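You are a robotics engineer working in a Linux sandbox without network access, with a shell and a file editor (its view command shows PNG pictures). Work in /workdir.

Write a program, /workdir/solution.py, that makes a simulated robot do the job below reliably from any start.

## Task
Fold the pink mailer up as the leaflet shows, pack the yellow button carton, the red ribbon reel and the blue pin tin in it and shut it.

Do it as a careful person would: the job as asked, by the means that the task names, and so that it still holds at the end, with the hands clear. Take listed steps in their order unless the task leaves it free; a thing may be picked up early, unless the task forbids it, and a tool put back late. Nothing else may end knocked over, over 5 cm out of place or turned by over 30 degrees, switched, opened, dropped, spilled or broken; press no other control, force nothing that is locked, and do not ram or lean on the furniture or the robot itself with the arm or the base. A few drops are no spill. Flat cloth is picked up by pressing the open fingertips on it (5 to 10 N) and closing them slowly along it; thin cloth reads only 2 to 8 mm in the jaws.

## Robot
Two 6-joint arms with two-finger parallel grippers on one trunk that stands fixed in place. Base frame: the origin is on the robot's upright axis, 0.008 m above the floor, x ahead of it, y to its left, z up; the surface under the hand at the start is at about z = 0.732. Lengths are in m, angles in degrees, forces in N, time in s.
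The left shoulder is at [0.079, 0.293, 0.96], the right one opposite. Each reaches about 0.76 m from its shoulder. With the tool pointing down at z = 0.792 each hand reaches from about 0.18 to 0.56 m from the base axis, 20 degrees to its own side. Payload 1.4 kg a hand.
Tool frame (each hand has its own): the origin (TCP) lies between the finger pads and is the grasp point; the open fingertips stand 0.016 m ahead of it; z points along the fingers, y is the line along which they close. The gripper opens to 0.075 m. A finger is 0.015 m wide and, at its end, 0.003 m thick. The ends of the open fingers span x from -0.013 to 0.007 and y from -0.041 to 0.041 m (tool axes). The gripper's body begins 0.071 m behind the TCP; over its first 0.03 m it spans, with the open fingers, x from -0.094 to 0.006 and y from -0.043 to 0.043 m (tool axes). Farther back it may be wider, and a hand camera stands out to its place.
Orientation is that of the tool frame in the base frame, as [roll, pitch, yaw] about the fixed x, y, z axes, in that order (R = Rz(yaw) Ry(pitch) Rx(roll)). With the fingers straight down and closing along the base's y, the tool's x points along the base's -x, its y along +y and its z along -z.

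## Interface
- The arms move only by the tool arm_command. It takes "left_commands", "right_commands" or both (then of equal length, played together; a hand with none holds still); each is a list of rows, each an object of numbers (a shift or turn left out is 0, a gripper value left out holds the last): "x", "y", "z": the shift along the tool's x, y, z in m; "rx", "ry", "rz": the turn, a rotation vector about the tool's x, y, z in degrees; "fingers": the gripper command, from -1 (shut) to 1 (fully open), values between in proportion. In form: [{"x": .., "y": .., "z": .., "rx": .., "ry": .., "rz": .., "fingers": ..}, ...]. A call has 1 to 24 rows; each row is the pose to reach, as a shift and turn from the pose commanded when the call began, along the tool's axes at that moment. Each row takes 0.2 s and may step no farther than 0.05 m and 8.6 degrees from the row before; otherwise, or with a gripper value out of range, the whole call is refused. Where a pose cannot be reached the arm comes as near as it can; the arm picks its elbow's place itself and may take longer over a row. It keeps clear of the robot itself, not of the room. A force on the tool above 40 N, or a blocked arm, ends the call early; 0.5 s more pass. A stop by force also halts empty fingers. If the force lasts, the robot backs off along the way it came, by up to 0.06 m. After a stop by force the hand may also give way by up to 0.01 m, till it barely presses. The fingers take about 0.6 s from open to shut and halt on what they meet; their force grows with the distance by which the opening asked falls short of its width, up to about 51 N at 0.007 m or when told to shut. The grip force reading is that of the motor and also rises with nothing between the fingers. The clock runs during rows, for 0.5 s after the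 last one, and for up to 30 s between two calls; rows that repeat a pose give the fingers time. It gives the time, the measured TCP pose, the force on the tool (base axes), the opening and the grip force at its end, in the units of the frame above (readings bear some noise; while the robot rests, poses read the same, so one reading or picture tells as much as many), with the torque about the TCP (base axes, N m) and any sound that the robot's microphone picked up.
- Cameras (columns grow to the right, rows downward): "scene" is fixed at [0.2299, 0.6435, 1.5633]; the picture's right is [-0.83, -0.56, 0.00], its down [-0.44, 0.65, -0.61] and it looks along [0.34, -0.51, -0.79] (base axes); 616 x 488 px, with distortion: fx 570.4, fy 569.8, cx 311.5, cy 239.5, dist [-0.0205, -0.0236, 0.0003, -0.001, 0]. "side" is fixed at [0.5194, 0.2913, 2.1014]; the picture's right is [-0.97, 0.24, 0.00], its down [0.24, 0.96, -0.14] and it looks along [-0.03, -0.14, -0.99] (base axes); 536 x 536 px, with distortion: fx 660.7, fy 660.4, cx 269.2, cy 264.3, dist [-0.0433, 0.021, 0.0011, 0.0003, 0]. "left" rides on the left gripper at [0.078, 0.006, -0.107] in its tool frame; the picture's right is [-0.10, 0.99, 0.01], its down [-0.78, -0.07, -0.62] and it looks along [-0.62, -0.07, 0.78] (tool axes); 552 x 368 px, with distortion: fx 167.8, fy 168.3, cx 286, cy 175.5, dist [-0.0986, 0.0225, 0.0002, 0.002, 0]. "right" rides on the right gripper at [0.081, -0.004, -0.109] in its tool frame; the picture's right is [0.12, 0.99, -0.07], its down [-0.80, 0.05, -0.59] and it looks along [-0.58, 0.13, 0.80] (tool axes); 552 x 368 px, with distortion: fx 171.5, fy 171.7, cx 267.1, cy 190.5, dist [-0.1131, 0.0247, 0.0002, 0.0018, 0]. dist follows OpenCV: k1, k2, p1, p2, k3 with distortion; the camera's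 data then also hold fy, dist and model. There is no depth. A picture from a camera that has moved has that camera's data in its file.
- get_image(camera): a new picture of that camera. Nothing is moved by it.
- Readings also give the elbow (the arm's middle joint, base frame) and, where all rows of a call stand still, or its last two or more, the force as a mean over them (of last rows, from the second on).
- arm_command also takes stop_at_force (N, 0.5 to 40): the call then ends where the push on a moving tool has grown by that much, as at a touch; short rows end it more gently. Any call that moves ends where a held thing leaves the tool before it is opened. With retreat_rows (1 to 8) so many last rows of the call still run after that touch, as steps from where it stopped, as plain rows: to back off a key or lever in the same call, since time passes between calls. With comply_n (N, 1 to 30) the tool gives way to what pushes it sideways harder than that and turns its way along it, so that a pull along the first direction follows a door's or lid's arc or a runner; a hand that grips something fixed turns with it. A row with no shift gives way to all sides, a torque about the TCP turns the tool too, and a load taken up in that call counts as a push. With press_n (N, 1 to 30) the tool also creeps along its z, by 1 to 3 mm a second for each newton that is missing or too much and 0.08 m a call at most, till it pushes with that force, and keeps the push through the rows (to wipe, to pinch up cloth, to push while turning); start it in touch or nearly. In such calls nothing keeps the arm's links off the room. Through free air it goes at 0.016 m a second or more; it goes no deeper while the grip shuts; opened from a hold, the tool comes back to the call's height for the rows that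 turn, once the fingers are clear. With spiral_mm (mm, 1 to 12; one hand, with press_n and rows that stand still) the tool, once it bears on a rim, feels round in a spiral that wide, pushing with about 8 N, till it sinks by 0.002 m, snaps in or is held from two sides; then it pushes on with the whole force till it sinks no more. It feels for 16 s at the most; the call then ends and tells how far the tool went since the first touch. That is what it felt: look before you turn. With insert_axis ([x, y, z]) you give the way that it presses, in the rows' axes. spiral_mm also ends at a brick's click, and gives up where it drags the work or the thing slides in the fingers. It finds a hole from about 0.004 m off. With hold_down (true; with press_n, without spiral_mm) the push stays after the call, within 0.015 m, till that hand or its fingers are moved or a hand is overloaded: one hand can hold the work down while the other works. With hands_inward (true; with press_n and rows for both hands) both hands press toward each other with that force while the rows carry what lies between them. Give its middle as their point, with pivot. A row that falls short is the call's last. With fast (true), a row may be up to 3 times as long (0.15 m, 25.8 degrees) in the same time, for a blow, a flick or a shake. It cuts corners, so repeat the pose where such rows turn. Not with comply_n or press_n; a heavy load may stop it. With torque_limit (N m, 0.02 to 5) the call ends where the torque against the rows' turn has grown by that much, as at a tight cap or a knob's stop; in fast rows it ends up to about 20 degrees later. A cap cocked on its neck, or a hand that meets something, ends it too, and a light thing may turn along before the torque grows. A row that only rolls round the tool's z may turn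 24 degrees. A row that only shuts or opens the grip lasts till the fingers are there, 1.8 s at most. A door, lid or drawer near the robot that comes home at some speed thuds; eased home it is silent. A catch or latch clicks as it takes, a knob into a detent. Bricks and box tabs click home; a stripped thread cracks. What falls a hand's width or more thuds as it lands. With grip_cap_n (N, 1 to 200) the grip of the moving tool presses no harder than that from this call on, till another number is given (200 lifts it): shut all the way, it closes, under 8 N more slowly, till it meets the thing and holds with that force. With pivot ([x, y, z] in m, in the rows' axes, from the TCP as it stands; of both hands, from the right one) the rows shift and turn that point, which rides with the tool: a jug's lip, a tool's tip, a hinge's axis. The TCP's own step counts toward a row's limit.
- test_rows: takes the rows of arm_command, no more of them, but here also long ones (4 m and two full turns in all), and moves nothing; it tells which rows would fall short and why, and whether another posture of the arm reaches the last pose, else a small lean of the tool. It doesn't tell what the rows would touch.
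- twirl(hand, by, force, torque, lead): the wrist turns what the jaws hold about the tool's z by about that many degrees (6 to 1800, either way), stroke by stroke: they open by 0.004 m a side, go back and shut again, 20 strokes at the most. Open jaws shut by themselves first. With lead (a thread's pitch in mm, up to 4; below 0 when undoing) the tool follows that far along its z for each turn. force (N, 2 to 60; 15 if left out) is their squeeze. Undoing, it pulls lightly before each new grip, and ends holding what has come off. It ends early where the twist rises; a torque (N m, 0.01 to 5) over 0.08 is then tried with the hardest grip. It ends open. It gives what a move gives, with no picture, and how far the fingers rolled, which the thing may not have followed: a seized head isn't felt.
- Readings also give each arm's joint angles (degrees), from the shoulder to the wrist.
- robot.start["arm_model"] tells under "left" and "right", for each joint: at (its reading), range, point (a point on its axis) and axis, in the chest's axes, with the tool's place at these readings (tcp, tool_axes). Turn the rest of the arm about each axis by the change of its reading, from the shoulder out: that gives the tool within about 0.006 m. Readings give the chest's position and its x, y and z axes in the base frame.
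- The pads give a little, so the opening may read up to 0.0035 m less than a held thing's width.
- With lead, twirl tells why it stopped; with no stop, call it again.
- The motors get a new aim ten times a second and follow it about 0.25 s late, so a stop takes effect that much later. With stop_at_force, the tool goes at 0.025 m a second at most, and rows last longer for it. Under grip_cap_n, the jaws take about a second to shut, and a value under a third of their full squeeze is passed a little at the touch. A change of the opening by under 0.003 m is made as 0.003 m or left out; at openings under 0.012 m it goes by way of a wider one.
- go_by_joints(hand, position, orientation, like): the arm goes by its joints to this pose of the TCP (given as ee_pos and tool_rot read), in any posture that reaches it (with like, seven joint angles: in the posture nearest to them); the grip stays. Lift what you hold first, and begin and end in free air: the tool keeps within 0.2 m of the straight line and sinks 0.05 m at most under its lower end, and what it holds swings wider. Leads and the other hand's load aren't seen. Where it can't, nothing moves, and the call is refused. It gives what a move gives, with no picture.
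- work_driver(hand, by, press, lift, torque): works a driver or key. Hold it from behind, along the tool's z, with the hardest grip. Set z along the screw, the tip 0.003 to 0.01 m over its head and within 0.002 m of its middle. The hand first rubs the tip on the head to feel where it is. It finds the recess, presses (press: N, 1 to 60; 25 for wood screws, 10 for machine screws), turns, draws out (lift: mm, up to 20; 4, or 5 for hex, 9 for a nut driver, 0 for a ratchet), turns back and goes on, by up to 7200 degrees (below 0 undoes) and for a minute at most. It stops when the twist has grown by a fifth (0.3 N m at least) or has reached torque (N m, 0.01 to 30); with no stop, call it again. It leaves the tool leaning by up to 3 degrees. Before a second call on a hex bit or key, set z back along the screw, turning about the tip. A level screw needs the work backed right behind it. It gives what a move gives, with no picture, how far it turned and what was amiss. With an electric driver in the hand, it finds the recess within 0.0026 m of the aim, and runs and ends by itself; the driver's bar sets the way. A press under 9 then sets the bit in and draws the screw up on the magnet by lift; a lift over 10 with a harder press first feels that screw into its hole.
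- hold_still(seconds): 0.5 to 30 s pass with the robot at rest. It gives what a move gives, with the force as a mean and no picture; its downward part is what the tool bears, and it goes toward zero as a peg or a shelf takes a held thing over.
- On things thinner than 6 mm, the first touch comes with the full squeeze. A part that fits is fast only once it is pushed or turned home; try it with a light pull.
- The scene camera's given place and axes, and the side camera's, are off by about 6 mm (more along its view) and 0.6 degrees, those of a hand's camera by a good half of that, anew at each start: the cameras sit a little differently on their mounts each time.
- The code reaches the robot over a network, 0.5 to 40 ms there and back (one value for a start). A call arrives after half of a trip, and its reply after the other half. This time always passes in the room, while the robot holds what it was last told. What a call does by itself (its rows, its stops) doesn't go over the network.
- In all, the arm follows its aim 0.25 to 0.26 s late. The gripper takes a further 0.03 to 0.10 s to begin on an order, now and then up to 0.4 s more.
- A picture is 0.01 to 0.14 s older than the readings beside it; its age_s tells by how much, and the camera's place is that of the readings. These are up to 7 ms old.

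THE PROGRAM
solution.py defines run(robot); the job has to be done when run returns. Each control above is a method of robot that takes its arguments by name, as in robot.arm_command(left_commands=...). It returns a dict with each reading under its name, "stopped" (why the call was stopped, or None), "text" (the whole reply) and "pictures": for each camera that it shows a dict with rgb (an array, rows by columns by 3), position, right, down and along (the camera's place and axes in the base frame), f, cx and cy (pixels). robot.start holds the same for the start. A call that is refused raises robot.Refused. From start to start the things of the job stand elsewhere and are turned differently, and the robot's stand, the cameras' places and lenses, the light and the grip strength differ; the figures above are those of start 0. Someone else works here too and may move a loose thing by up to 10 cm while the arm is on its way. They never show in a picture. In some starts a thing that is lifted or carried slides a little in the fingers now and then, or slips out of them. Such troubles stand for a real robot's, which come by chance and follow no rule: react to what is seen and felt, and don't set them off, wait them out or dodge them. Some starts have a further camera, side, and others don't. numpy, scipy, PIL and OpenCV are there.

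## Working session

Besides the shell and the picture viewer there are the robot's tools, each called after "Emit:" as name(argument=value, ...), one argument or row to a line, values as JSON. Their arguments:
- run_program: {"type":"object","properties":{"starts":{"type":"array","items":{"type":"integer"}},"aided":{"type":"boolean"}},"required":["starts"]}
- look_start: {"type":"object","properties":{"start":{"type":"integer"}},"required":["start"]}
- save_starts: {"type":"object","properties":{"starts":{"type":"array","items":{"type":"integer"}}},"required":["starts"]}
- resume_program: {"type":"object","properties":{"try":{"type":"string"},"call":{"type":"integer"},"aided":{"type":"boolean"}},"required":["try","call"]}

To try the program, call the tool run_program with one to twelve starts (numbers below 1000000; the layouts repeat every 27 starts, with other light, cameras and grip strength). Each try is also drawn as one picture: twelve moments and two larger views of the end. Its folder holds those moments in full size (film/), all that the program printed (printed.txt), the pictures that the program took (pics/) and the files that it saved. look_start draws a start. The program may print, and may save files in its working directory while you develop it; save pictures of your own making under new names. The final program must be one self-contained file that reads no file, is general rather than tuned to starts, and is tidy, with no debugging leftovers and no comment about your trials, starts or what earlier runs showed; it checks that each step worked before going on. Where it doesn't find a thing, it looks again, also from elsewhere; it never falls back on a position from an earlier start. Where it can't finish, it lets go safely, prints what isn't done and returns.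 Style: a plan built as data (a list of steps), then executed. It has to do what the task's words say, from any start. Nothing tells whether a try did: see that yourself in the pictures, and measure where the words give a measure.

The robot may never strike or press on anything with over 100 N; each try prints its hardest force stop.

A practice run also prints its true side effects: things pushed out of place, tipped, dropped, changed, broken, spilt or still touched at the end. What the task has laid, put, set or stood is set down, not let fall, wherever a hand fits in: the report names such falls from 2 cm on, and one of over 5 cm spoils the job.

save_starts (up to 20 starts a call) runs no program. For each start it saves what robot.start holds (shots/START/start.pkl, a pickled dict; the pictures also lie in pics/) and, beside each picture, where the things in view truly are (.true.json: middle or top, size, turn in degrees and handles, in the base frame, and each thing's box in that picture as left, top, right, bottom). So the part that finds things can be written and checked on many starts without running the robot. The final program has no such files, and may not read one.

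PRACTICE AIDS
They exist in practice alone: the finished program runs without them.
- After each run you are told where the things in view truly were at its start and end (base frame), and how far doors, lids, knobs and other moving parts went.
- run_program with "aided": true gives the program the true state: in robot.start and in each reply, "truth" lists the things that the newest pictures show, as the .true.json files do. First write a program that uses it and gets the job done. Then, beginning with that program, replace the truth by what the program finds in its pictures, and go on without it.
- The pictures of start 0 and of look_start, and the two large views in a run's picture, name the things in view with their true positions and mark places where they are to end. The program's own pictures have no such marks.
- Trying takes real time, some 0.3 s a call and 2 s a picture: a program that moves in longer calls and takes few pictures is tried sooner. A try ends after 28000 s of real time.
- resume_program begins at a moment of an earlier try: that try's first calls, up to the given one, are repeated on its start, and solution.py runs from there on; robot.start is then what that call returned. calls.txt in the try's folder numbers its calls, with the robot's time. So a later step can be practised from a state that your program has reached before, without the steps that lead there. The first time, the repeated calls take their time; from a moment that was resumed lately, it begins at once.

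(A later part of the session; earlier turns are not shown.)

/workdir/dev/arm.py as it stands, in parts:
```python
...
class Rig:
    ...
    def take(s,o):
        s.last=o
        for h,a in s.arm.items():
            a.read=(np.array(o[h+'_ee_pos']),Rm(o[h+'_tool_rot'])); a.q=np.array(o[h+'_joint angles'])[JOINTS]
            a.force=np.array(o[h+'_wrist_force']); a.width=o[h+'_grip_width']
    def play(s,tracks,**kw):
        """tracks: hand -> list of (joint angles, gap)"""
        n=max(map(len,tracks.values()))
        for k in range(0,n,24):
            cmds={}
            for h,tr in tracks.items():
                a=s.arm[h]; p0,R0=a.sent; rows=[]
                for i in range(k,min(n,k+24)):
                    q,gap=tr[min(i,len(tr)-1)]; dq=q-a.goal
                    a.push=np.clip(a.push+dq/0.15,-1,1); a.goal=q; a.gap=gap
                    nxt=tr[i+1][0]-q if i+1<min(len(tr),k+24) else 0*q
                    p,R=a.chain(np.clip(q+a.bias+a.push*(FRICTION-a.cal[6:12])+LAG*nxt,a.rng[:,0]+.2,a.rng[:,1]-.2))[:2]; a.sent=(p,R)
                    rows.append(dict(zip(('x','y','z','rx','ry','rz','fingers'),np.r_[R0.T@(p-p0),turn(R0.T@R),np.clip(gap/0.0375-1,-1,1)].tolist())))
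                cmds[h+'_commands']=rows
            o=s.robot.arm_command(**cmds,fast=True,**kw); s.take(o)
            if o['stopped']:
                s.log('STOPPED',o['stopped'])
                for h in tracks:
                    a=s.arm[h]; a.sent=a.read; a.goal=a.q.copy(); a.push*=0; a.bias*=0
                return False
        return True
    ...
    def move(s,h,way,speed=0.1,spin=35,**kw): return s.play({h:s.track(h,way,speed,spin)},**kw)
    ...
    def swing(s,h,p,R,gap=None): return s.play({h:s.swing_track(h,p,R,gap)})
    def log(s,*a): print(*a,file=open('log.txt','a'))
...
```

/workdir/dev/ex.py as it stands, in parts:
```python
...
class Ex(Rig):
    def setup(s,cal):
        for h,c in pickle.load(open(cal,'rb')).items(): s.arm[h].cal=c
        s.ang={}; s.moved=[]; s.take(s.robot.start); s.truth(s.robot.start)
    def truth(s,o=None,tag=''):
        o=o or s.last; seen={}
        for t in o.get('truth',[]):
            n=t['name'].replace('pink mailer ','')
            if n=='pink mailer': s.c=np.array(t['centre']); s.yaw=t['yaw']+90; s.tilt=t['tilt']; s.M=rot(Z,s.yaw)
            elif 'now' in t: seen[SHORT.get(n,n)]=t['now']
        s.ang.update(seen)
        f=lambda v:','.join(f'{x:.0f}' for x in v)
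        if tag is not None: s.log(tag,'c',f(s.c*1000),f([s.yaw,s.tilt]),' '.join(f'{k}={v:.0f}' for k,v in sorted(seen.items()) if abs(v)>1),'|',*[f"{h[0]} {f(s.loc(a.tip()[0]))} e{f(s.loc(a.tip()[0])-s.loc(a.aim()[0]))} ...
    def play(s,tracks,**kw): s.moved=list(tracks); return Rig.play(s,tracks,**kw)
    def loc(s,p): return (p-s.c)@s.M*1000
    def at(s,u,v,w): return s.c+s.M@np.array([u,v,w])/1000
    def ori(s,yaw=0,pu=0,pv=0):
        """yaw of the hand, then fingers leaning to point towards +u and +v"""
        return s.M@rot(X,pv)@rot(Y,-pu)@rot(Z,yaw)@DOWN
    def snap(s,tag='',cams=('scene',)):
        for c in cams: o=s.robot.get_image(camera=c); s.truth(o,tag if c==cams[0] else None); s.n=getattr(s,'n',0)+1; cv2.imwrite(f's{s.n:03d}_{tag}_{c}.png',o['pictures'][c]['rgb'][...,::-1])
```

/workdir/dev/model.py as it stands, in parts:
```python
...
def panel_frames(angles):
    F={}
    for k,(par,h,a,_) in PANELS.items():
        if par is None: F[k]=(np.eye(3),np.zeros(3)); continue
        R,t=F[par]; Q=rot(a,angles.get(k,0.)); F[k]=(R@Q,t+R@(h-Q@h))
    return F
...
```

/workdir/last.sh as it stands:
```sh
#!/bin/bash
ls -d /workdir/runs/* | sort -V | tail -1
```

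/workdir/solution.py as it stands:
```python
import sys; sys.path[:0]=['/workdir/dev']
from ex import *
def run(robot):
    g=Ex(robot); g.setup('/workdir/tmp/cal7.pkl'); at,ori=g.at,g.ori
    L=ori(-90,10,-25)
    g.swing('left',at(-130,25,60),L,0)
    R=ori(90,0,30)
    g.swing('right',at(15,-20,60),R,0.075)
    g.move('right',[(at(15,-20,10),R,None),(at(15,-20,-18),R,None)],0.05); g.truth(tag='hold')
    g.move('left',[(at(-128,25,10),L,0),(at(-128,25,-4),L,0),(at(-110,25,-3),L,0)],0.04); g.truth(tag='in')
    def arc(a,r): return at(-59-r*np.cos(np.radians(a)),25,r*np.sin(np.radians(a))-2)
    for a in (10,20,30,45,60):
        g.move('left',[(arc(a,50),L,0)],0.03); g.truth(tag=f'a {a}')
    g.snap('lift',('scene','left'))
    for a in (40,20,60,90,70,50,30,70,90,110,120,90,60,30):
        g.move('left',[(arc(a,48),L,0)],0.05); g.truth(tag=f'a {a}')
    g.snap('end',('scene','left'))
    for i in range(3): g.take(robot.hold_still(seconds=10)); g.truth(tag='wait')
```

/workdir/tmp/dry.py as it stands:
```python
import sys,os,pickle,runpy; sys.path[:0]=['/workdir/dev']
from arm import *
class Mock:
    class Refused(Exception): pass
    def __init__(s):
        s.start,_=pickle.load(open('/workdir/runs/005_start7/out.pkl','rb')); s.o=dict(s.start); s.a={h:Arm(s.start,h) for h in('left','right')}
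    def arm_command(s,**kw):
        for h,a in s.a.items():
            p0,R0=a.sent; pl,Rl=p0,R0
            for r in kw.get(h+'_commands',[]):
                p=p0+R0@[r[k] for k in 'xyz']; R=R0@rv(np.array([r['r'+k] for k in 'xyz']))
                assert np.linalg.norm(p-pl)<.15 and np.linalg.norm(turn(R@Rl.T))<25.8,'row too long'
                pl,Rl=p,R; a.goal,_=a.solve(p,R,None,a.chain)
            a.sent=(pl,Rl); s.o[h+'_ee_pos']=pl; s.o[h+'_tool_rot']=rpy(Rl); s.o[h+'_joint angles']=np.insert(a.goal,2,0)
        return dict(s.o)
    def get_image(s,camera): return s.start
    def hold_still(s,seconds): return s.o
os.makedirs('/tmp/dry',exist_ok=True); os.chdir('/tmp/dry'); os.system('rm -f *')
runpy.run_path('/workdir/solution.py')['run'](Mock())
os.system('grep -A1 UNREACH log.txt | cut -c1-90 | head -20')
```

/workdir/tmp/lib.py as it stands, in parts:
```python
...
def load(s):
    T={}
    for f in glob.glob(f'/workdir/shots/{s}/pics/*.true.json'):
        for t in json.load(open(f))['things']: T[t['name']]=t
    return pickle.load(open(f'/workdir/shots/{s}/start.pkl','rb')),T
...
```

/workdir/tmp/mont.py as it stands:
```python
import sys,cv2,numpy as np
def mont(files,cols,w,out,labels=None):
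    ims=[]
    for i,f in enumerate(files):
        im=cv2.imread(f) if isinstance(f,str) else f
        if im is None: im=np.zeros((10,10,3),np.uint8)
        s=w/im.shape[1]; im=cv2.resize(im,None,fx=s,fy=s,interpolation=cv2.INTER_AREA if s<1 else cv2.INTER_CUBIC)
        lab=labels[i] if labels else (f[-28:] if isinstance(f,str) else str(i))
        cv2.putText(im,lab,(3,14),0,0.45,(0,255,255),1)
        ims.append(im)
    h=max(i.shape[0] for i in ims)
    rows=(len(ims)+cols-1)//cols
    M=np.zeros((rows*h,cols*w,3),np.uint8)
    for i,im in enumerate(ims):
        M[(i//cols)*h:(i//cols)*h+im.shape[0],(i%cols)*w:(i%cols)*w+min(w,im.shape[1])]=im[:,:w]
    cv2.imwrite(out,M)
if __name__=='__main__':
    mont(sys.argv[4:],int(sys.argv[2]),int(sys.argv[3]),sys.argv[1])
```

Emit:
run_program(
  starts=[7],
  aided=true,
)

```text
start 7: the program ran to its end; ended at 59 s after 30 calls; force stops 0; side effects: notions mailer is still touched; picture: runs/009_start7/film.png
truly, at the start (base frame, m): pink mailer middle [0.348, 0.094, 0.741], turned -79.0 degrees; yellow button carton middle [0.457, -0.227, 0.757], turned 136.0 degrees; pink mailer inside top [0.352, 0.095, 0.742], turned -79.0 degrees; red ribbon reel middle [0.307, -0.225, 0.758], turned 7.0 degrees; blue pin tin middle [0.376, -0.238, 0.756], turned 52.0 degrees; pink mailer front wall middle [0.259, 0.077, 0.741], turned to 0.0 degrees (shut 90.0, open 0.0); pink mailer right front ear middle [0.283, -0.037, 0.741], turned to -0.0 degrees (shut 90.0, open 0.0); notions board middle [0.373, -0.232, 0.744], turned -87.0 degrees; pink mailer right outer wall middle [0.372, -0.028, 0.741], turned to -0.0 degrees (shut 90.0, open 0.0); pink mailer right wall top middle [0.379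, -0.063, 0.741], turned to 0.0 degrees (shut 90.0, open 0.0); pink mailer right inner wall middle [0.385, -0.096, 0.741], turned to 0.0 degrees (shut 90.0, open 0.0); pink mailer left front ear middle [0.237, 0.191, 0.741], turned to -0.0 degrees (shut 90.0, open 0.0); pink mailer back wall middle [0.437, 0.112, 0.741], turned to -0.0 degrees (shut 90.0, open 0.0); pink mailer left outer wall middle [0.323, 0.217, 0.741], turned to -0.0 degrees (shut 90.0, open 0.0); pink mailer right back ear middle [0.458, -0.002, 0.741], turned to 0.0 degrees (shut 90.0, open 0.0); pink mailer left wall top middle [0.316, 0.251, 0.741], turned to 0.0 degrees (shut 90.0, open 0.0)
truly, at the end (base frame, m): pink mailer middle [0.348, 0.095, 0.741], turned -79.0 degrees; yellow button carton middle [0.457, -0.227, 0.757], turned 136.0 degrees; pink mailer inside top [0.351, 0.095, 0.742], turned -79.0 degrees; red ribbon reel middle [0.307, -0.225, 0.758], turned 7.0 degrees; blue pin tin middle [0.376, -0.238, 0.756], turned 52.0 degrees; pink mailer back wall middle [0.437, 0.112, 0.741], turned to -0.0 degrees (shut 90.0, open 0.0); pink mailer right outer wall middle [0.372, -0.028, 0.741], turned to 0.0 degrees (shut 90.0, open 0.0); pink mailer front wall middle [0.259, 0.077, 0.741], turned to 0.0 degrees (shut 90.0, open 0.0); pink mailer right back ear middle [0.458, -0.002, 0.741], turned to 0.0 degrees (shut 90.0, open 0.0); pink mailer left front ear middle [0.237, 0.191, 0.741], turned to 0.0 degrees (shut 90.0, open 0.0); pink mailer right wall top middle [0.379, -0.062, 0.741], turned to -0.0 degrees (shut 90.0, open 0.0); pink mailer right front ear middle [0.283, -0.037, 0.741], turned to 0.0 degrees (shut 90.0, open 0.0); pink mailer left outer wall middle [0.323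, 0.217, 0.741], turned to 0.0 degrees (shut 90.0, open 0.0); pink mailer left back ear middle [0.412, 0.226, 0.741], turned to 0.0 degrees (shut 90.0, open 0.0); pink mailer lid middle [0.524, 0.13, 0.741], turned to -0.0 degrees (shut 90.0, open 0.0); pink mailer right inner wall middle [0.385, -0.096, 0.741], turned to -0.0 degrees (shut 90.0, open 0.0)
truly, parts that move: pink mailer front wall turns from 90 (shut) to 0 (open) degrees: 0 at the start, 0 to 0 on the way, 0 at the end; pink mailer right front ear turns from 90 (shut) to 0 (open) degrees: -0 at the start, -0 to -0 on the way, 0 at the end; pink mailer right outer wall turns from 90 (shut) to 0 (open) degrees: -0 at the start, -0 to -0 on the way, 0 at the end; pink mailer right wall top turns from 90 (shut) to 0 (open) degrees: 0 at the start, 0 to 0 on the way, -0 at the end; pink mailer right inner wall turns from 90 (shut) to 0 (open) degrees: 0 at the start, 0 to 0 on the way, -0 at the end; pink mailer left front ear turns from 90 (shut) to 0 (open) degrees: -0 at the start, -0 to -0 on the way, 0 at the end; pink mailer back wall turns from 90 (shut) to 0 (open) degrees: -0 at the start, -0 to -0 on the way, -0 at the end; pink mailer left outer wall turns from 90 (shut) to 0 (open) degrees: -0 at the start, -0 to -0 on the way, 0 at the end
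```

```bash
cd /workdir; d=$(./last.sh); cat $d/log.txt; python3 tmp/mont.py tmp/a.png 4 400 $d/s0*.png
```

```text
 c 348,94,741 11,0  |
hold c 348,94,741 11,0  | r 16,-18,3 e1,2,21 F-1,-4,10
in c 348,94,741 11,0  | l -130,20,53 e-20,-5,56 F1,0,2
a 10 c 348,94,741 11,0  | l -129,19,60 e-21,-6,54 F-1,-2,-3
a 20 c 348,94,741 11,0  | l -128,18,70 e-22,-7,55 F-0,-0,-2
a 30 c 348,94,741 11,0  | l -125,18,79 e-23,-7,56 F-0,-1,-3
a 45 c 348,94,741 11,0  | l -118,19,88 e-24,-6,54 F-1,-1,-2
a 60 c 348,94,741 11,0  | l -106,19,97 e-22,-6,56 F-1,1,-2
lift c 348,94,741 11,0  | l -106,19,97 e-22,-6,56 F-1,1,-2
a 40 c 348,94,741 11,0  | l -124,26,80 e-29,1,51 F1,0,1
a 20 c 348,94,741 11,0  | l -133,28,65 e-29,3,50 F2,0,2
a 60 c 348,94,741 11,0  | l -106,19,94 e-23,-6,54 F-1,-0,-3
a 90 c 348,94,741 11,0  | l -84,21,99 e-25,-4,53 F-2,1,-1
a 70 c 348,94,741 11,0  | l -101,21,98 e-26,-4,55 F2,-1,0
a 50 c 348,94,741 11,0  | l -118,25,86 e-28,0,51 F1,0,2
a 30 c 348,94,741 11,0  | l -130,25,73 e-29,0,51 F1,1,2
a 70 c 348,94,741 11,0  | l -99,20,97 e-24,-5,54 F-1,-0,-2
a 90 c 348,94,741 11,0  | l -85,23,96 e-26,-2,50 F-2,2,-0
a 110 c 348,94,741 11,0  | l -71,26,93 e-29,1,50 F-3,1,0
a 120 c 348,94,741 11,0  | l -62,23,91 e-27,-2,51 F-4,0,0
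a 90 c 348,94,741 11,0  | l -85,20,101 e-26,-5,55 F2,-1,-1
a 60 c 348,94,741 11,0  | l -110,23,93 e-27,-2,54 F3,-3,-1
a 30 c 348,94,741 11,0  | l -128,27,73 e-27,2,51 F2,1,2
end c 348,94,741 11,0  | l -128,27,73 e-27,2,51 F2,1,2
wait c 348,94,741 11,0  | l -127,26,74 e-27,1,52 F1,-0,2
wait c 348,94,741 11,0  | l -127,26,74 e-27,1,52 F1,1,2
wait c 348,95,741 11,0  | l -127,25,74 e-27,1,52 F1,1,2
```

View /workdir/tmp/a.png

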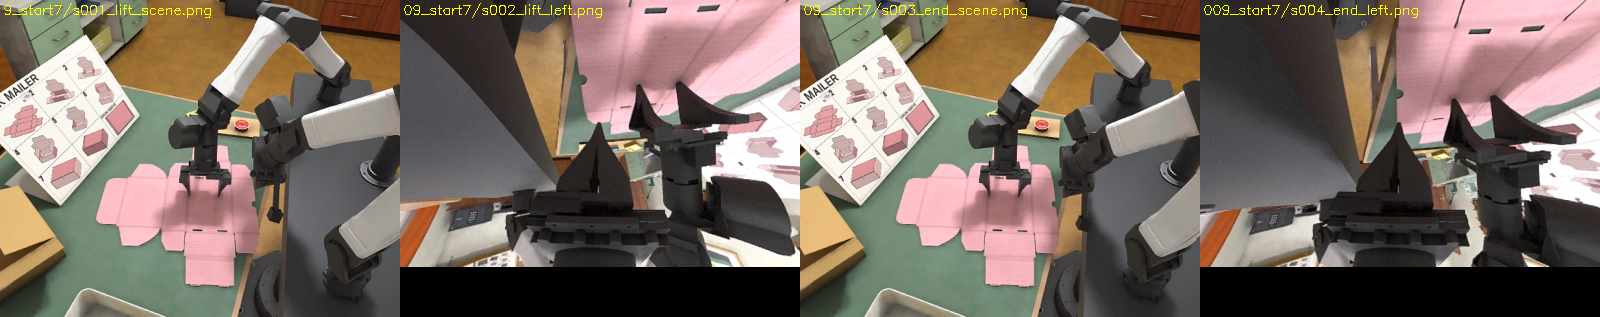

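```bash
cd /workdir; python3 - <<'E'
s=open('dev/arm.py').read()
s=s.replace("            if o['stopped']:","""            extra={k:v for k,v in o.items() if k not in s.robot.start and 'allow a turn' not in k and 'mean force' not in k and k!='stops so far'}
            if extra: s.log('EXTRA',extra)
            if o['stopped']:""")
open('dev/arm.py','w').write(s)
s=open('solution.py').read()
s=s.replace("    L=ori(-90,10,-25)\n    g.swing('left',at(-130,25,60),L,0)","""    L=ori(-90,10,-25)
    g.swing('left',at(-130,25,90),L,0); g.log(robot.test_rows(left_commands=[dict(zip('xyz',(L.T@[0,0,-z]).tolist())) for z in(.02,.04,.06,.08)])['text'])
    L=ori(-90,0,-15)
    g.swing('left',at(-130,25,60),L,0)""")
open('solution.py','w').write(s)
E
```

```text
(no output)
```

Emit:
run_program(
  starts=[7],
  aided=true,
)

```text
start 7: the program ran to its end; ended at 61 s after 32 calls; force stops 0; side effects: notions mailer is still touched; picture: runs/010_start7/film.png
truly, at the start (base frame, m): pink mailer middle [0.348, 0.094, 0.741], turned -79.0 degrees; yellow button carton middle [0.457, -0.227, 0.757], turned 136.0 degrees; pink mailer inside top [0.352, 0.095, 0.742], turned -79.0 degrees; red ribbon reel middle [0.307, -0.225, 0.758], turned 7.0 degrees; blue pin tin middle [0.376, -0.238, 0.756], turned 52.0 degrees; pink mailer front wall middle [0.259, 0.077, 0.741], turned to 0.0 degrees (shut 90.0, open 0.0); pink mailer right front ear middle [0.283, -0.037, 0.741], turned to -0.0 degrees (shut 90.0, open 0.0); notions board middle [0.373, -0.232, 0.744], turned -87.0 degrees; pink mailer right outer wall middle [0.372, -0.028, 0.741], turned to -0.0 degrees (shut 90.0, open 0.0); pink mailer right wall top middle [0.379, -0.063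, 0.741], turned to 0.0 degrees (shut 90.0, open 0.0); pink mailer right inner wall middle [0.385, -0.096, 0.741], turned to 0.0 degrees (shut 90.0, open 0.0); pink mailer left front ear middle [0.237, 0.191, 0.741], turned to -0.0 degrees (shut 90.0, open 0.0); pink mailer back wall middle [0.437, 0.112, 0.741], turned to -0.0 degrees (shut 90.0, open 0.0); pink mailer left outer wall middle [0.323, 0.217, 0.741], turned to -0.0 degrees (shut 90.0, open 0.0); pink mailer right back ear middle [0.458, -0.002, 0.741], turned to 0.0 degrees (shut 90.0, open 0.0); pink mailer left wall top middle [0.316, 0.251, 0.741], turned to 0.0 degrees (shut 90.0, open 0.0)
truly, at the end (base frame, m): pink mailer middle [0.349, 0.096, 0.741], turned -79.0 degrees; yellow button carton middle [0.457, -0.227, 0.757], turned 136.0 degrees; pink mailer inside top [0.353, 0.097, 0.742], turned -79.0 degrees; red ribbon reel middle [0.307, -0.225, 0.758], turned 7.0 degrees; blue pin tin middle [0.376, -0.238, 0.756], turned 52.0 degrees; pink mailer front wall middle [0.26, 0.079, 0.741], turned to 0.0 degrees (shut 90.0, open 0.0); pink mailer back wall middle [0.438, 0.113, 0.741], turned to -0.0 degrees (shut 90.0, open 0.0); pink mailer right outer wall middle [0.372, -0.027, 0.741], turned to 0.0 degrees (shut 90.0, open 0.0); pink mailer left front ear middle [0.239, 0.193, 0.741], turned to 0.0 degrees (shut 90.0, open 0.0); pink mailer right back ear middle [0.458, -0.001, 0.741], turned to 0.0 degrees (shut 90.0, open 0.0); pink mailer right wall top middle [0.379, -0.061, 0.741], turned to -0.0 degrees (shut 90.0, open 0.0); pink mailer right front ear middle [0.283, -0.035, 0.741], turned to 0.0 degrees (shut 90.0, open 0.0); pink mailer left outer wall middle [0.325, 0.219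, 0.741], turned to 0.0 degrees (shut 90.0, open 0.0); pink mailer left back ear middle [0.414, 0.227, 0.741], turned to 0.0 degrees (shut 90.0, open 0.0); pink mailer lid middle [0.525, 0.13, 0.741], turned to 0.0 degrees (shut 90.0, open 0.0); pink mailer right inner wall middle [0.385, -0.095, 0.741], turned to -0.0 degrees (shut 90.0, open 0.0)
truly, parts that move: pink mailer front wall turns from 90 (shut) to 0 (open) degrees: 0 at the start, 0 to 0.3 on the way, 0 at the end; pink mailer right front ear turns from 90 (shut) to 0 (open) degrees: -0 at the start, -0 to -0 on the way, 0 at the end; pink mailer right outer wall turns from 90 (shut) to 0 (open) degrees: -0 at the start, -0 to -0 on the way, 0 at the end; pink mailer right wall top turns from 90 (shut) to 0 (open) degrees: 0 at the start, 0 to 0 on the way, -0 at the end; pink mailer right inner wall turns from 90 (shut) to 0 (open) degrees: 0 at the start, 0 to 0 on the way, -0 at the end; pink mailer left front ear turns from 90 (shut) to 0 (open) degrees: -0 at the start, -0 to -0 on the way, 0 at the end; pink mailer back wall turns from 90 (shut) to 0 (open) degrees: -0 at the start, -0 to -0 on the way, -0 at the end; pink mailer left outer wall turns from 90 (shut) to 0 (open) degrees: -0 at the start, -0 to -0 on the way, 0 at the end
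```

```bash
cd /workdir; d=$(./last.sh); cat $d/log.txt
```

```text
 c 348,94,741 11,0  |
left hand would fall short: row 3, 4 (row 3: the arm would meet the robot's body; short by 0.023 m and 0.0 degrees; no clear posture reaches the last pose from here; it does with the tool turned by [-2.0, 14.0, -6.0] degrees about the base axes)
hold c 348,94,741 11,0  | r 16,-19,3 e1,1,21 F-0,-3,11
in c 348,95,741 11,0  | l -128,27,-2 e-18,3,1 F-5,2,4
a 10 c 349,96,741 11,0  | l -117,22,6 e-7,-2,-1 F0,0,-2
a 20 c 349,96,741 11,0  | l -112,21,15 e-6,-4,-0 F-0,-0,-2
EXTRA {'left hand out of reach, approached as far as the arm can': 'row 2 (row 2: the arm would meet the other arm; short by 0.005 m and 1.0 degrees)'}
a 30 c 349,96,741 11,0  | l -110,25,19 e-8,0,-4 F-1,-1,-2
EXTRA {'left hand out of reach, approached as far as the arm can': 'row 2 (row 2: the arm would meet the other arm; short by 0.006 m and 0.0 degrees)'}
a 45 c 349,96,741 11,0  | l -110,26,21 e-15,1,-12 F-1,1,-3
EXTRA {'left hand out of reach, approached as far as the arm can': 'row 1 (row 1: the arm would meet the other arm; short by 0.004 m and 1.0 degrees)'}
a 60 c 349,96,741 11,0  | l -110,26,21 e-26,1,-20 F-1,-0,-2
lift c 349,96,741 11,0  | l -110,26,21 e-26,1,-20 F-1,-0,-2
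a 40 c 349,96,741 11,0  | l -121,33,7 e-25,8,-22 F1,1,1
a 20 c 349,96,741 11,0  | l -122,29,0 e-18,4,-14 F1,2,19
a 60 c 349,96,741 11,0  | l -104,29,19 e-21,4,-21 F-0,-0,-2
EXTRA {'left hand out of reach, approached as far as the arm can': 'row 1 (row 1: the arm would meet the other arm; short by 0.01 m and 3.0 degrees)'}
a 90 c 349,96,741 11,0  | l -104,30,19 e-45,5,-27 F-1,-1,-2
a 70 c 349,96,741 11,0  | l -120,27,24 e-45,2,-19 F2,-1,-2
a 50 c 349,96,741 11,0  | l -133,27,17 e-43,2,-18 F1,-1,0
a 30 c 349,96,741 11,0  | l -145,27,1 e-45,2,-21 F1,1,2
a 70 c 349,96,741 11,0  | l -116,25,26 e-41,-0,-17 F-1,-0,-2
a 90 c 349,96,741 11,0  | l -101,25,27 e-42,0,-19 F-2,1,0
EXTRA {'left hand out of reach, approached as far as the arm can': 'row 1 (row 1: the arm would meet the other arm; short by 0.005 m and 0.0 degrees)'}
a 110 c 349,96,741 11,0  | l -99,26,26 e-56,1,-17 F-3,2,1
EXTRA {'left hand out of reach, approached as far as the arm can': 'row 1 (row 1: the arm would meet the other arm; short by 0.013 m and 1.0 degrees)'}
a 120 c 349,96,741 11,0  | l -99,26,26 e-64,1,-14 F-2,2,1
a 90 c 349,96,741 11,0  | l -124,24,33 e-65,-1,-13 F2,-2,-1
EXTRA {'left hand out of reach, approached as far as the arm can': "row 3 (row 3: the arm would meet the robot's body; short by 0.004 m and 0.0 degrees)"}
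a 60 c 349,96,741 11,0  | l -145,31,28 e-62,6,-12 F3,-2,0
EXTRA {'left hand out of reach, approached as far as the arm can': "row 1 (row 1: the arm would meet the robot's body; short by 0.014 m and 1.0 degrees)"}
a 30 c 349,96,741 11,0  | l -145,30,28 e-45,5,6 F3,-2,0
end c 349,96,741 11,0  | l -145,30,28 e-45,5,6 F3,-2,0
wait c 349,96,741 11,0  | l -145,30,27 e-45,5,5 F3,-1,0
wait c 349,96,741 11,0  | l -145,30,27 e-45,5,5 F2,-1,0
wait c 349,96,741 11,0  | l -145,30,27 e-45,5,5 F2,-1,0
```

```bash
cd /workdir; cat > solution.py <<'E'
import sys; sys.path[:0]=['/workdir/dev']
from ex import *
def run(robot):
    g=Ex(robot); g.setup('/workdir/tmp/cal7.pkl'); at,ori=g.at,g.ori
    L=ori(0,0,-15)
    g.swing('left',at(0,235,60),L,0)
    R=ori(90,0,30)
    g.swing('right',at(0,-60,60),R,0.075)
    g.move('right',[(at(0,-60,10),R,None),(at(0,-60,-15),R,None)],0.05); g.truth(tag='hold')
    g.move('left',[(at(0,232,10),L,0),(at(0,232,-4),L,0),(at(0,210,-3),L,0)],0.04); g.truth(tag='in')
    for v,z in [(208,20),(200,45),(185,65),(160,60),(135,45)]:
        g.move('left',[(at(0,v,z),L,0)],0.04); g.truth(tag=f'{v} {z}')
    L=ori(0,0,-30)
    for v in (120,150,110,97,110,125,150,97,75,97,125,150):
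        g.move('left',[(at(0,v,40),L,0)],0.05); g.truth(tag=f'v {v}')
    g.snap('end',('scene','right'))
    for i in range(3): g.take(robot.hold_still(seconds=10)); g.truth(tag='wait')
    for v,z in [(150,100),(97,100),(60,90),(40,75),(60,90),(97,100),(160,100)]:
        g.move('left',[(at(0,v,z),L,0)],0.06); g.truth(tag=f'{v} {z}')
    g.snap('end',('scene','right'))
E
python3 tmp/dry.py
```

```text
(no output)
```

Emit:
run_program(
  starts=[7],
  aided=true,
)

```text
start 7: the program ran to its end; ended at 72 s after 35 calls; force stops 0; side effects: notions mailer is still touched; picture: runs/011_start7/film.png
truly, at the start (base frame, m): pink mailer middle [0.348, 0.094, 0.741], turned -79.0 degrees; yellow button carton middle [0.457, -0.227, 0.757], turned 136.0 degrees; pink mailer inside top [0.352, 0.095, 0.742], turned -79.0 degrees; red ribbon reel middle [0.307, -0.225, 0.758], turned 7.0 degrees; blue pin tin middle [0.376, -0.238, 0.756], turned 52.0 degrees; pink mailer front wall middle [0.259, 0.077, 0.741], turned to 0.0 degrees (shut 90.0, open 0.0); pink mailer right front ear middle [0.283, -0.037, 0.741], turned to -0.0 degrees (shut 90.0, open 0.0); notions board middle [0.373, -0.232, 0.744], turned -87.0 degrees; pink mailer right outer wall middle [0.372, -0.028, 0.741], turned to -0.0 degrees (shut 90.0, open 0.0); pink mailer right wall top middle [0.379, -0.063, 0.741], turned to 0.0 degrees (shut 90.0, open 0.0); pink mailer right inner wall middle [0.385, -0.096, 0.741], turned to 0.0 degrees (shut 90.0, open 0.0); pink mailer left front ear middle [0.237, 0.191, 0.741], turned to -0.0 degrees (shut 90.0, open 0.0); pink mailer back wall middle [0.437, 0.112, 0.741], turned to -0.0 degrees (shut 90.0, open 0.0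); pink mailer left outer wall middle [0.323, 0.217, 0.741], turned to -0.0 degrees (shut 90.0, open 0.0); pink mailer right back ear middle [0.458, -0.002, 0.741], turned to 0.0 degrees (shut 90.0, open 0.0); pink mailer left wall top middle [0.316, 0.251, 0.741], turned to 0.0 degrees (shut 90.0, open 0.0)
truly, at the end (base frame, m): pink mailer middle [0.348, 0.095, 0.741], turned -79.0 degrees; yellow button carton middle [0.457, -0.227, 0.757], turned 136.0 degrees; pink mailer inside top [0.352, 0.096, 0.742], turned -79.0 degrees; red ribbon reel middle [0.307, -0.225, 0.758], turned 7.0 degrees; blue pin tin middle [0.376, -0.238, 0.756], turned 52.0 degrees; pink mailer right outer wall middle [0.372, -0.027, 0.741], turned to 0.0 degrees (shut 90.0, open 0.0); pink mailer right wall top middle [0.378, -0.062, 0.741], turned to -0.0 degrees (shut 90.0, open 0.0); pink mailer right back ear middle [0.458, -0.002, 0.741], turned to 0.0 degrees (shut 90.0, open 0.0); pink mailer right front ear middle [0.282, -0.036, 0.741], turned to 0.0 degrees (shut 90.0, open 0.0); pink mailer back wall middle [0.437, 0.113, 0.741], turned to -0.0 degrees (shut 90.0, open 0.0); pink mailer left wall top middle [0.317, 0.252, 0.741], turned to -0.1 degrees (shut 90.0, open 0.0); pink mailer front wall middle [0.259, 0.078, 0.741], turned to 0.0 degrees (shut 90.0, open 0.0); pink mailer left inner wall middle [0.311, 0.286, 0.741], turned to 0.1 degrees (shut 90.0, open 0.0); pink mailer left outer wall middle [0.324, 0.218, 0.741], turned to 0.1 degrees (shut 90.0, open 0.0); pink mailer right inner wall middle [0.385, -0.095, 0.741], turned to -0.0 degrees (shut 90.0, open 0.0); pink mailer left back ear middle [0.413, 0.226, 0.741], turned to 0.0 degrees (shut 90.0, open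 0.0)
truly, parts that move: pink mailer front wall turns from 90 (shut) to 0 (open) degrees: 0 at the start, 0 to 0 on the way, 0 at the end; pink mailer right front ear turns from 90 (shut) to 0 (open) degrees: -0 at the start, -0 to -0 on the way, 0 at the end; pink mailer right outer wall turns from 90 (shut) to 0 (open) degrees: -0 at the start, -0 to -0 on the way, 0 at the end; pink mailer right wall top turns from 90 (shut) to 0 (open) degrees: 0 at the start, 0 to 0 on the way, -0 at the end; pink mailer right inner wall turns from 90 (shut) to 0 (open) degrees: 0 at the start, 0 to 0 on the way, -0 at the end; pink mailer left front ear turns from 90 (shut) to 0 (open) degrees: -0 at the start, -0 to -0 on the way, 0 at the end; pink mailer back wall turns from 90 (shut) to 0 (open) degrees: -0 at the start, -0 to -0 on the way, -0 at the end; pink mailer left outer wall turns from 90 (shut) to 0 (open) degrees: -0 at the start, -0 to 4.3 on the way, 0.1 at the end
```

```bash
cd /workdir; d=$(./last.sh); cat $d/log.txt; python3 tmp/mont.py tmp/a.png 4 400 $d/s0*.png
```

```text
 c 348,94,741 11,0  |
hold c 348,94,741 11,0  | r 1,-59,3 e1,1,18 F0,-4,10
in c 348,94,741 11,0  | l -0,222,-2 e-0,12,1 F3,6,4
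208 20 c 348,94,741 11,0 innerL=4 outerL=4 topL=4 | l -0,220,17 e-0,12,-3 F-1,5,-2
200 45 c 348,94,741 11,0  | l 1,200,44 e1,-0,-1 F1,1,-2
185 65 c 348,94,741 11,0  | l -1,184,64 e-1,-1,-1 F-0,1,-2
160 60 c 348,94,741 11,0  | l 2,159,61 e2,-1,1 F-2,0,1
135 45 c 348,94,741 11,0  | l -4,136,43 e-4,1,-2 F-1,1,1
v 120 c 348,94,741 11,0  | l -2,123,38 e-2,3,-2 F1,-0,2
v 150 c 348,94,741 11,0  | l 0,151,38 e0,1,-2 F-2,-0,1
v 110 c 348,95,741 11,0  | l -7,110,36 e-6,1,-4 F1,1,-0
v 97 c 348,95,741 11,0  | l -2,97,38 e-2,-0,-2 F-2,0,0
v 110 c 348,95,741 11,0  | l -2,111,36 e-2,1,-4 F1,1,-1
v 125 c 348,95,741 11,0  | l -5,127,36 e-5,2,-4 F2,-0,-2
v 150 c 348,95,741 11,0  | l 0,151,38 e0,1,-2 F-2,-1,1
v 97 c 348,95,741 11,0  | l -2,98,37 e-2,1,-3 F-1,1,1
v 75 c 348,95,741 11,0  | l -0,76,40 e-0,1,-0 F-2,1,1
v 97 c 348,95,741 11,0  | l -4,99,37 e-4,2,-3 F1,-2,-2
v 125 c 348,95,741 11,0  | l -5,126,38 e-5,1,-2 F1,-2,-2
v 150 c 348,95,741 11,0  | l 2,150,41 e2,-0,1 F-2,0,1
end c 348,95,741 11,0  | l 2,150,41 e2,-0,1 F-2,0,1
wait c 348,95,741 11,0  | l 2,150,41 e2,-0,1 F-1,-1,1
wait c 348,95,741 11,0  | l 2,150,41 e2,-0,1 F-1,-0,1
wait c 348,95,741 11,0  | l 2,150,41 e2,-0,1 F-2,-1,-0
150 100 c 348,95,741 11,0  | l 0,152,100 e0,2,-0 F-0,-1,-2
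97 100 c 348,95,741 11,0  | l -3,98,99 e-3,1,-1 F-2,1,-0
60 90 c 348,95,741 11,0  | l -1,60,89 e-1,-0,-1 F-2,2,-0
40 75 c 348,95,741 11,0  | l -0,40,76 e-0,0,1 F-2,1,1
60 90 c 348,95,741 11,0  | l -1,61,87 e-1,1,-3 F0,-1,-1
97 100 c 348,95,741 11,0  | l -1,99,98 e-1,2,-2 F3,-1,-1
160 100 c 348,95,741 11,0  | l -0,160,99 e-0,0,-1 F-3,-0,-1
end c 348,95,741 11,0  | l -0,160,99 e-0,0,-1 F-3,-0,-1
```

View /workdir/tmp/a.png

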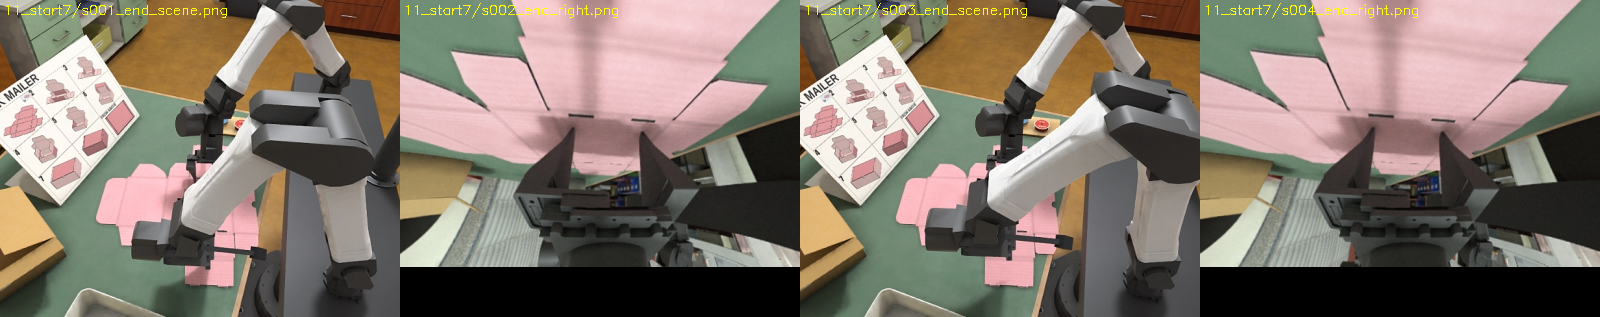

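```bash
cd /workdir; cat > solution.py <<'E'
import sys; sys.path[:0]=['/workdir/dev']
from ex import *
def run(robot):
    g=Ex(robot); g.setup('/workdir/tmp/cal7.pkl'); at,ori=g.at,g.ori
    L=ori(0,0,-15)
    g.swing('left',at(0,235,60),L,0)
    R=ori(90,0,30)
    g.swing('right',at(0,-60,60),R,0.075)
    g.move('right',[(at(0,-60,10),R,None),(at(0,-60,-15),R,None)],0.05); g.truth(tag='hold')
    def end():
        R,t=panel_frames(g.ang)['innerL']; return (1000*(R@[0,.2227,0]+t))[1:]
    for name,L,gap,d in [('x0',ori(90,0,0),0,9),('rear',ori(0,0,-8),.04,8),('y25',ori(0,0,-25),0,9),('v0',ori(0,0,0),0,9)]:
        off=-L[:,1]*gap/2
        g.swing('left',at(0,240,50)+off,L,gap)
        g.move('left',[(at(0,232,10)+off,L,gap),(at(0,232,-6)+off,L,gap),(at(0,222-d,-6)+off,L,gap)],0.04); g.truth(tag=name)
        for z in (10,20,28,36,44,52,60):
            g.move('left',[(at(0,222-d-z*z/190,z)+off,L,gap)],0.05); g.truth(tag=f'  {z}'); g.log('       end',end())
            if end()[1]<z-12: break
        else: break
        g.move('left',[(at(0,240,z+10)+off,L,gap)])
    for v,z in [(160,60),(135,45)]:
        g.move('left',[(at(0,v,z),L,0)],0.04); g.truth(tag=f'{v} {z}')
    if g.ang['outerL']<15: return
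    L=ori(0,0,-30)
    for v in (120,150,110,97,110,125,150,97,75,97,125,150):
        g.move('left',[(at(0,v,40),L,0)],0.05); g.truth(tag=f'v {v}')
    g.snap('end',('scene','right'))
    for i in range(2): g.take(robot.hold_still(seconds=15)); g.truth(tag='wait')
E
python3 tmp/dry.py
```

```text
(no output)
```

Emit:
run_program(
  starts=[7],
  aided=true,
)

```text
start 7: the program ran to its end; ended at 29 s after 19 calls; force stops 0; side effects: notions mailer is still touched; notions mailer left inner is still touched; picture: runs/012_start7/film.png
truly, at the start (base frame, m): pink mailer middle [0.348, 0.094, 0.741], turned -79.0 degrees; yellow button carton middle [0.457, -0.227, 0.757], turned 136.0 degrees; pink mailer inside top [0.352, 0.095, 0.742], turned -79.0 degrees; red ribbon reel middle [0.307, -0.225, 0.758], turned 7.0 degrees; blue pin tin middle [0.376, -0.238, 0.756], turned 52.0 degrees; pink mailer front wall middle [0.259, 0.077, 0.741], turned to 0.0 degrees (shut 90.0, open 0.0); pink mailer right front ear middle [0.283, -0.037, 0.741], turned to -0.0 degrees (shut 90.0, open 0.0); notions board middle [0.373, -0.232, 0.744], turned -87.0 degrees; pink mailer right outer wall middle [0.372, -0.028, 0.741], turned to -0.0 degrees (shut 90.0, open 0.0); pink mailer right wall top middle [0.379, -0.063, 0.741], turned to 0.0 degrees (shut 90.0, open 0.0); pink mailer right inner wall middle [0.385, -0.096, 0.741], turned to 0.0 degrees (shut 90.0, open 0.0); pink mailer left front ear middle [0.237, 0.191, 0.741], turned to -0.0 degrees (shut 90.0, open 0.0); pink mailer back wall middle [0.437, 0.112, 0.741], turned to -0.0 degrees (shut 90.0, open 0.0); pink mailer left outer wall middle [0.323, 0.217, 0.741], turned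 to -0.0 degrees (shut 90.0, open 0.0); pink mailer right back ear middle [0.458, -0.002, 0.741], turned to 0.0 degrees (shut 90.0, open 0.0); pink mailer left wall top middle [0.316, 0.251, 0.741], turned to 0.0 degrees (shut 90.0, open 0.0)
truly, at the end (base frame, m): pink mailer middle [0.348, 0.095, 0.741], turned -79.0 degrees; yellow button carton middle [0.457, -0.227, 0.757], turned 136.0 degrees; pink mailer inside top [0.352, 0.095, 0.742], turned -79.0 degrees; red ribbon reel middle [0.307, -0.225, 0.758], turned 7.0 degrees; blue pin tin middle [0.376, -0.238, 0.756], turned 52.0 degrees; pink mailer left inner wall middle [0.316, 0.254, 0.775], turned to 58.3 degrees (shut 90.0, open 0.0); pink mailer right outer wall middle [0.372, -0.028, 0.741], turned to 0.0 degrees (shut 90.0, open 0.0); pink mailer left wall top middle [0.317, 0.251, 0.743], turned to 31.1 degrees (shut 90.0, open 0.0); pink mailer left outer wall middle [0.323, 0.217, 0.741], turned to -0.1 degrees (shut 90.0, open 0.0); pink mailer right wall top middle [0.379, -0.062, 0.741], turned to -0.0 degrees (shut 90.0, open 0.0); pink mailer right back ear middle [0.458, -0.002, 0.741], turned to 0.0 degrees (shut 90.0, open 0.0); pink mailer right front ear middle [0.283, -0.037, 0.741], turned to 0.0 degrees (shut 90.0, open 0.0); pink mailer back wall middle [0.437, 0.112, 0.741], turned to 0.0 degrees (shut 90.0, open 0.0); pink mailer front wall middle [0.259, 0.077, 0.741], turned to 0.0 degrees (shut 90.0, open 0.0); pink mailer left front ear middle [0.238, 0.191, 0.741], turned to 0.0 degrees (shut 90.0, open 0.0); pink mailer left back ear middle [0.413, 0.226, 0.741], turned to 0.0 degrees (shut 90.0, open 0.0)
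truly, parts that move: pink mailer front wall turns from 90 (shut) to 0 (open) degrees: 0 at the start, 0 to 0 on the way, 0 at the end; pink mailer right front ear turns from 90 (shut) to 0 (open) degrees: -0 at the start, -0 to -0 on the way, 0 at the end; pink mailer right outer wall turns from 90 (shut) to 0 (open) degrees: -0 at the start, -0 to -0 on the way, 0 at the end; pink mailer right wall top turns from 90 (shut) to 0 (open) degrees: 0 at the start, 0 to 0 on the way, -0 at the end; pink mailer right inner wall turns from 90 (shut) to 0 (open) degrees: 0 at the start, 0 to 0 on the way, -0 at the end; pink mailer left front ear turns from 90 (shut) to 0 (open) degrees: -0 at the start, -0 to -0 on the way, 0 at the end; pink mailer back wall turns from 90 (shut) to 0 (open) degrees: -0 at the start, -0 to -0 on the way, 0 at the end; pink mailer left outer wall turns from 90 (shut) to 0 (open) degrees: -0 at the start, -0.1 to 17.5 on the way, -0.1 at the end
```

```bash
cd /workdir; d=$(./last.sh); cat $d/log.txt
```

```text
 c 348,94,741 11,0  |
hold c 348,94,741 11,0  | r 1,-59,3 e1,1,18 F-2,-5,12
x0 c 348,94,741 11,0  | l -1,231,-3 e-1,18,3 F-2,8,14
  10 c 348,94,741 11,0 innerL=1 topL=1 | l -1,222,9 e-1,10,-1 F-0,1,-2
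       end [222.6   3.9]
  20 c 348,94,741 11,0 innerL=1 topL=1 | l 2,215,20 e2,5,-0 F-0,1,-1
       end [222.6   3.9]
rear c 348,94,741 11,0  | l -2,210,-1 e-2,16,2 F-4,6,7
  10 c 348,94,741 11,0 innerL=1 outerL=4 topL=2 | l -3,201,10 e-3,7,-3 F0,3,-3
       end [222.2  11.3]
  20 c 348,94,741 11,0 innerL=3 outerL=6 topL=4 | l -3,199,20 e-3,7,-3 F1,2,-2
       end [220.7  21.3]
  28 c 348,94,741 11,0 innerL=4 outerL=9 topL=5 | l -3,197,29 e-3,7,-2 F0,2,-2
       end [218.8  29.9]
  36 c 348,94,741 11,0 innerL=7 outerL=10 topL=7 | l -2,194,37 e-2,7,-2 F0,4,-2
       end [216.2  37.5]
  44 c 348,94,741 11,0 innerL=9 outerL=12 topL=9 | l -2,191,46 e-2,7,-1 F1,2,-2
       end [212.5  46.4]
  52 c 348,94,741 11,0 innerL=10 outerL=14 topL=11 | l -3,187,53 e-3,7,-2 F-1,3,-2
       end [208.9  53.4]
  60 c 348,94,741 11,0 innerL=12 outerL=18 topL=12 | l -3,182,61 e-3,7,-1 F-0,2,-0
       end [203.9  61.8]
160 60 c 348,95,741 11,0 innerL=36 outerL=2 topL=44 | l -2,164,61 e-2,5,1 F-4,4,2
135 45 c 348,95,741 11,0 innerL=58 topL=31 | l -2,157,57 e-2,22,12 F-2,7,15
```

```bash
cd /workdir; python3 - <<'E'
s=open('dev/ex.py').read()
s=s.replace("    def play(s,tracks,**kw): s.moved=list(tracks); return Rig.play(s,tracks,**kw)","""    def play(s,tracks,**kw):
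        s.moved=list(tracks); r=Rig.play(s,tracks,**kw)
        pickle.dump({k:v for k,v in s.__dict__.items() if k!='robot'},open('states.pkl','ab')); return r""")
s=s.replace("s.log(tag,'c'","s.log(tag,f\"@{s.last['clock']} c\"")
s+='''
def resume(robot,run):
    f=open(glob.glob(f'/workdir/runs/{run}*/states.pkl')[0],'rb'); S=[]
    while True:
        try: S.append(pickle.load(f))
        except EOFError: break
    g=Ex.__new__(Ex); g.__dict__=min(S,key=lambda d:abs(d['last']['clock']-robot.start['clock'])); g.robot=robot
    g.log('resumed',g.last['clock'],robot.start['clock']); g.take(robot.start); g.truth(); return g
'''
open('dev/ex.py','w').write(s)
E
cat > solution.py <<'E'
import sys; sys.path[:0]=['/workdir/dev']
from ex import *
def run(robot):
    g=Ex(robot); g.setup('/workdir/tmp/cal7.pkl'); at,ori=g.at,g.ori
    L=ori(0,0,-8); gap=0.04; off=-L[:,1]*gap/2
    g.swing('left',at(0,240,50)+off,L,gap)
    R=ori(90,0,30)
    g.swing('right',at(0,-60,60),R,0.075)
    g.move('right',[(at(0,-60,10),R,None),(at(0,-60,-15),R,None)],0.05); g.truth(tag='hold')
    d=8
    g.move('left',[(at(0,232,10)+off,L,gap),(at(0,232,-4)+off,L,gap),(at(0,222-d,-4)+off,L,gap)],0.04); g.truth(tag='in')
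    g.move('left',[(at(0,222-d-z*z/190,z)+off,L,gap) for z in (10,20,30,40,50,60,70)],0.05); g.truth(tag='up')
    for v,z in [(180,80),(168,90),(152,100),(160,110),(230,110)]:
        g.move('left',[(at(0,v,z)+off,L,gap)],0.05); g.truth(tag=f'{v} {z}')
    for i in range(2): g.take(robot.hold_still(seconds=10)); g.truth(tag='wait')
    g.move('left',[(at(0,240,110),L,0)],0.05); g.truth(tag='away')
    L=ori(0,0,-35)
    g.move('left',[(at(0,235,15),L,0),(at(0,170,20),L,0),(at(0,140,30),L,0)],0.08); g.truth(tag='under')
    for v in (120,110,97,110,125,150,180,97,75,97,125,150):
        g.move('left',[(at(0,v,40),L,0)],0.05); g.truth(tag=f'v {v}')
    for i in range(2): g.take(robot.hold_still(seconds=15)); g.truth(tag='wait')
E
python3 tmp/dry.py
```

```text
(no output)
```

Emit:
run_program(
  starts=[7],
  aided=true,
)

```text
start 7: the program ran to its end; ended at 90 s after 28 calls; force stops 0; side effects: notions mailer is still touched; picture: runs/013_start7/film.png
truly, at the start (base frame, m): pink mailer middle [0.348, 0.094, 0.741], turned -79.0 degrees; yellow button carton middle [0.457, -0.227, 0.757], turned 136.0 degrees; pink mailer inside top [0.352, 0.095, 0.742], turned -79.0 degrees; red ribbon reel middle [0.307, -0.225, 0.758], turned 7.0 degrees; blue pin tin middle [0.376, -0.238, 0.756], turned 52.0 degrees; pink mailer front wall middle [0.259, 0.077, 0.741], turned to 0.0 degrees (shut 90.0, open 0.0); pink mailer right front ear middle [0.283, -0.037, 0.741], turned to -0.0 degrees (shut 90.0, open 0.0); notions board middle [0.373, -0.232, 0.744], turned -87.0 degrees; pink mailer right outer wall middle [0.372, -0.028, 0.741], turned to -0.0 degrees (shut 90.0, open 0.0); pink mailer right wall top middle [0.379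, -0.063, 0.741], turned to 0.0 degrees (shut 90.0, open 0.0); pink mailer right inner wall middle [0.385, -0.096, 0.741], turned to 0.0 degrees (shut 90.0, open 0.0); pink mailer left front ear middle [0.237, 0.191, 0.741], turned to -0.0 degrees (shut 90.0, open 0.0); pink mailer back wall middle [0.437, 0.112, 0.741], turned to -0.0 degrees (shut 90.0, open 0.0); pink mailer left outer wall middle [0.323, 0.217, 0.741], turned to -0.0 degrees (shut 90.0, open 0.0); pink mailer right back ear middle [0.458, -0.002, 0.741], turned to 0.0 degrees (shut 90.0, open 0.0); pink mailer left wall top middle [0.316, 0.251, 0.741], turned to 0.0 degrees (shut 90.0, open 0.0)
truly, at the end (base frame, m): pink mailer middle [0.348, 0.096, 0.741], turned -79.0 degrees; yellow button carton middle [0.457, -0.227, 0.757], turned 136.0 degrees; pink mailer inside top [0.352, 0.096, 0.742], turned -79.0 degrees; red ribbon reel middle [0.307, -0.225, 0.758], turned 7.0 degrees; blue pin tin middle [0.376, -0.238, 0.756], turned 52.0 degrees; pink mailer left wall top middle [0.317, 0.253, 0.741], turned to -0.4 degrees (shut 90.0, open 0.0); pink mailer right outer wall middle [0.372, -0.027, 0.741], turned to 0.1 degrees (shut 90.0, open 0.0); pink mailer left inner wall middle [0.31, 0.286, 0.741], turned to -0.2 degrees (shut 90.0, open 0.0); pink mailer left outer wall middle [0.324, 0.218, 0.741], turned to 0.4 degrees (shut 90.0, open 0.0); pink mailer right wall top middle [0.379, -0.061, 0.741], turned to -0.0 degrees (shut 90.0, open 0.0); pink mailer right back ear middle [0.458, -0.001, 0.741], turned to 0.0 degrees (shut 90.0, open 0.0); pink mailer right front ear middle [0.283, -0.036, 0.741], turned to 0.0 degrees (shut 90.0, open 0.0); pink mailer back wall middle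 [0.437, 0.113, 0.741], turned to -0.0 degrees (shut 90.0, open 0.0); pink mailer left back ear middle [0.413, 0.227, 0.741], turned to 0.0 degrees (shut 90.0, open 0.0); pink mailer front wall middle [0.259, 0.078, 0.741], turned to 0.0 degrees (shut 90.0, open 0.0); pink mailer left front ear middle [0.238, 0.192, 0.741], turned to 0.0 degrees (shut 90.0, open 0.0)
truly, parts that move: pink mailer front wall turns from 90 (shut) to 0 (open) degrees: 0 at the start, 0 to 0 on the way, 0 at the end; pink mailer right front ear turns from 90 (shut) to 0 (open) degrees: -0 at the start, -0 to -0 on the way, 0 at the end; pink mailer right outer wall turns from 90 (shut) to 0 (open) degrees: -0 at the start, -0 to 0.1 on the way, 0.1 at the end; pink mailer right wall top turns from 90 (shut) to 0 (open) degrees: 0 at the start, 0 to 0 on the way, -0 at the end; pink mailer right inner wall turns from 90 (shut) to 0 (open) degrees: 0 at the start, 0 to 0 on the way, -0 at the end; pink mailer left front ear turns from 90 (shut) to 0 (open) degrees: -0 at the start, -0 to -0 on the way, 0 at the end; pink mailer back wall turns from 90 (shut) to 0 (open) degrees: -0 at the start, -0 to -0 on the way, -0 at the end; pink mailer left outer wall turns from 90 (shut) to 0 (open) degrees: -0 at the start, -0 to 0.5 on the way, 0.4 at the end
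```

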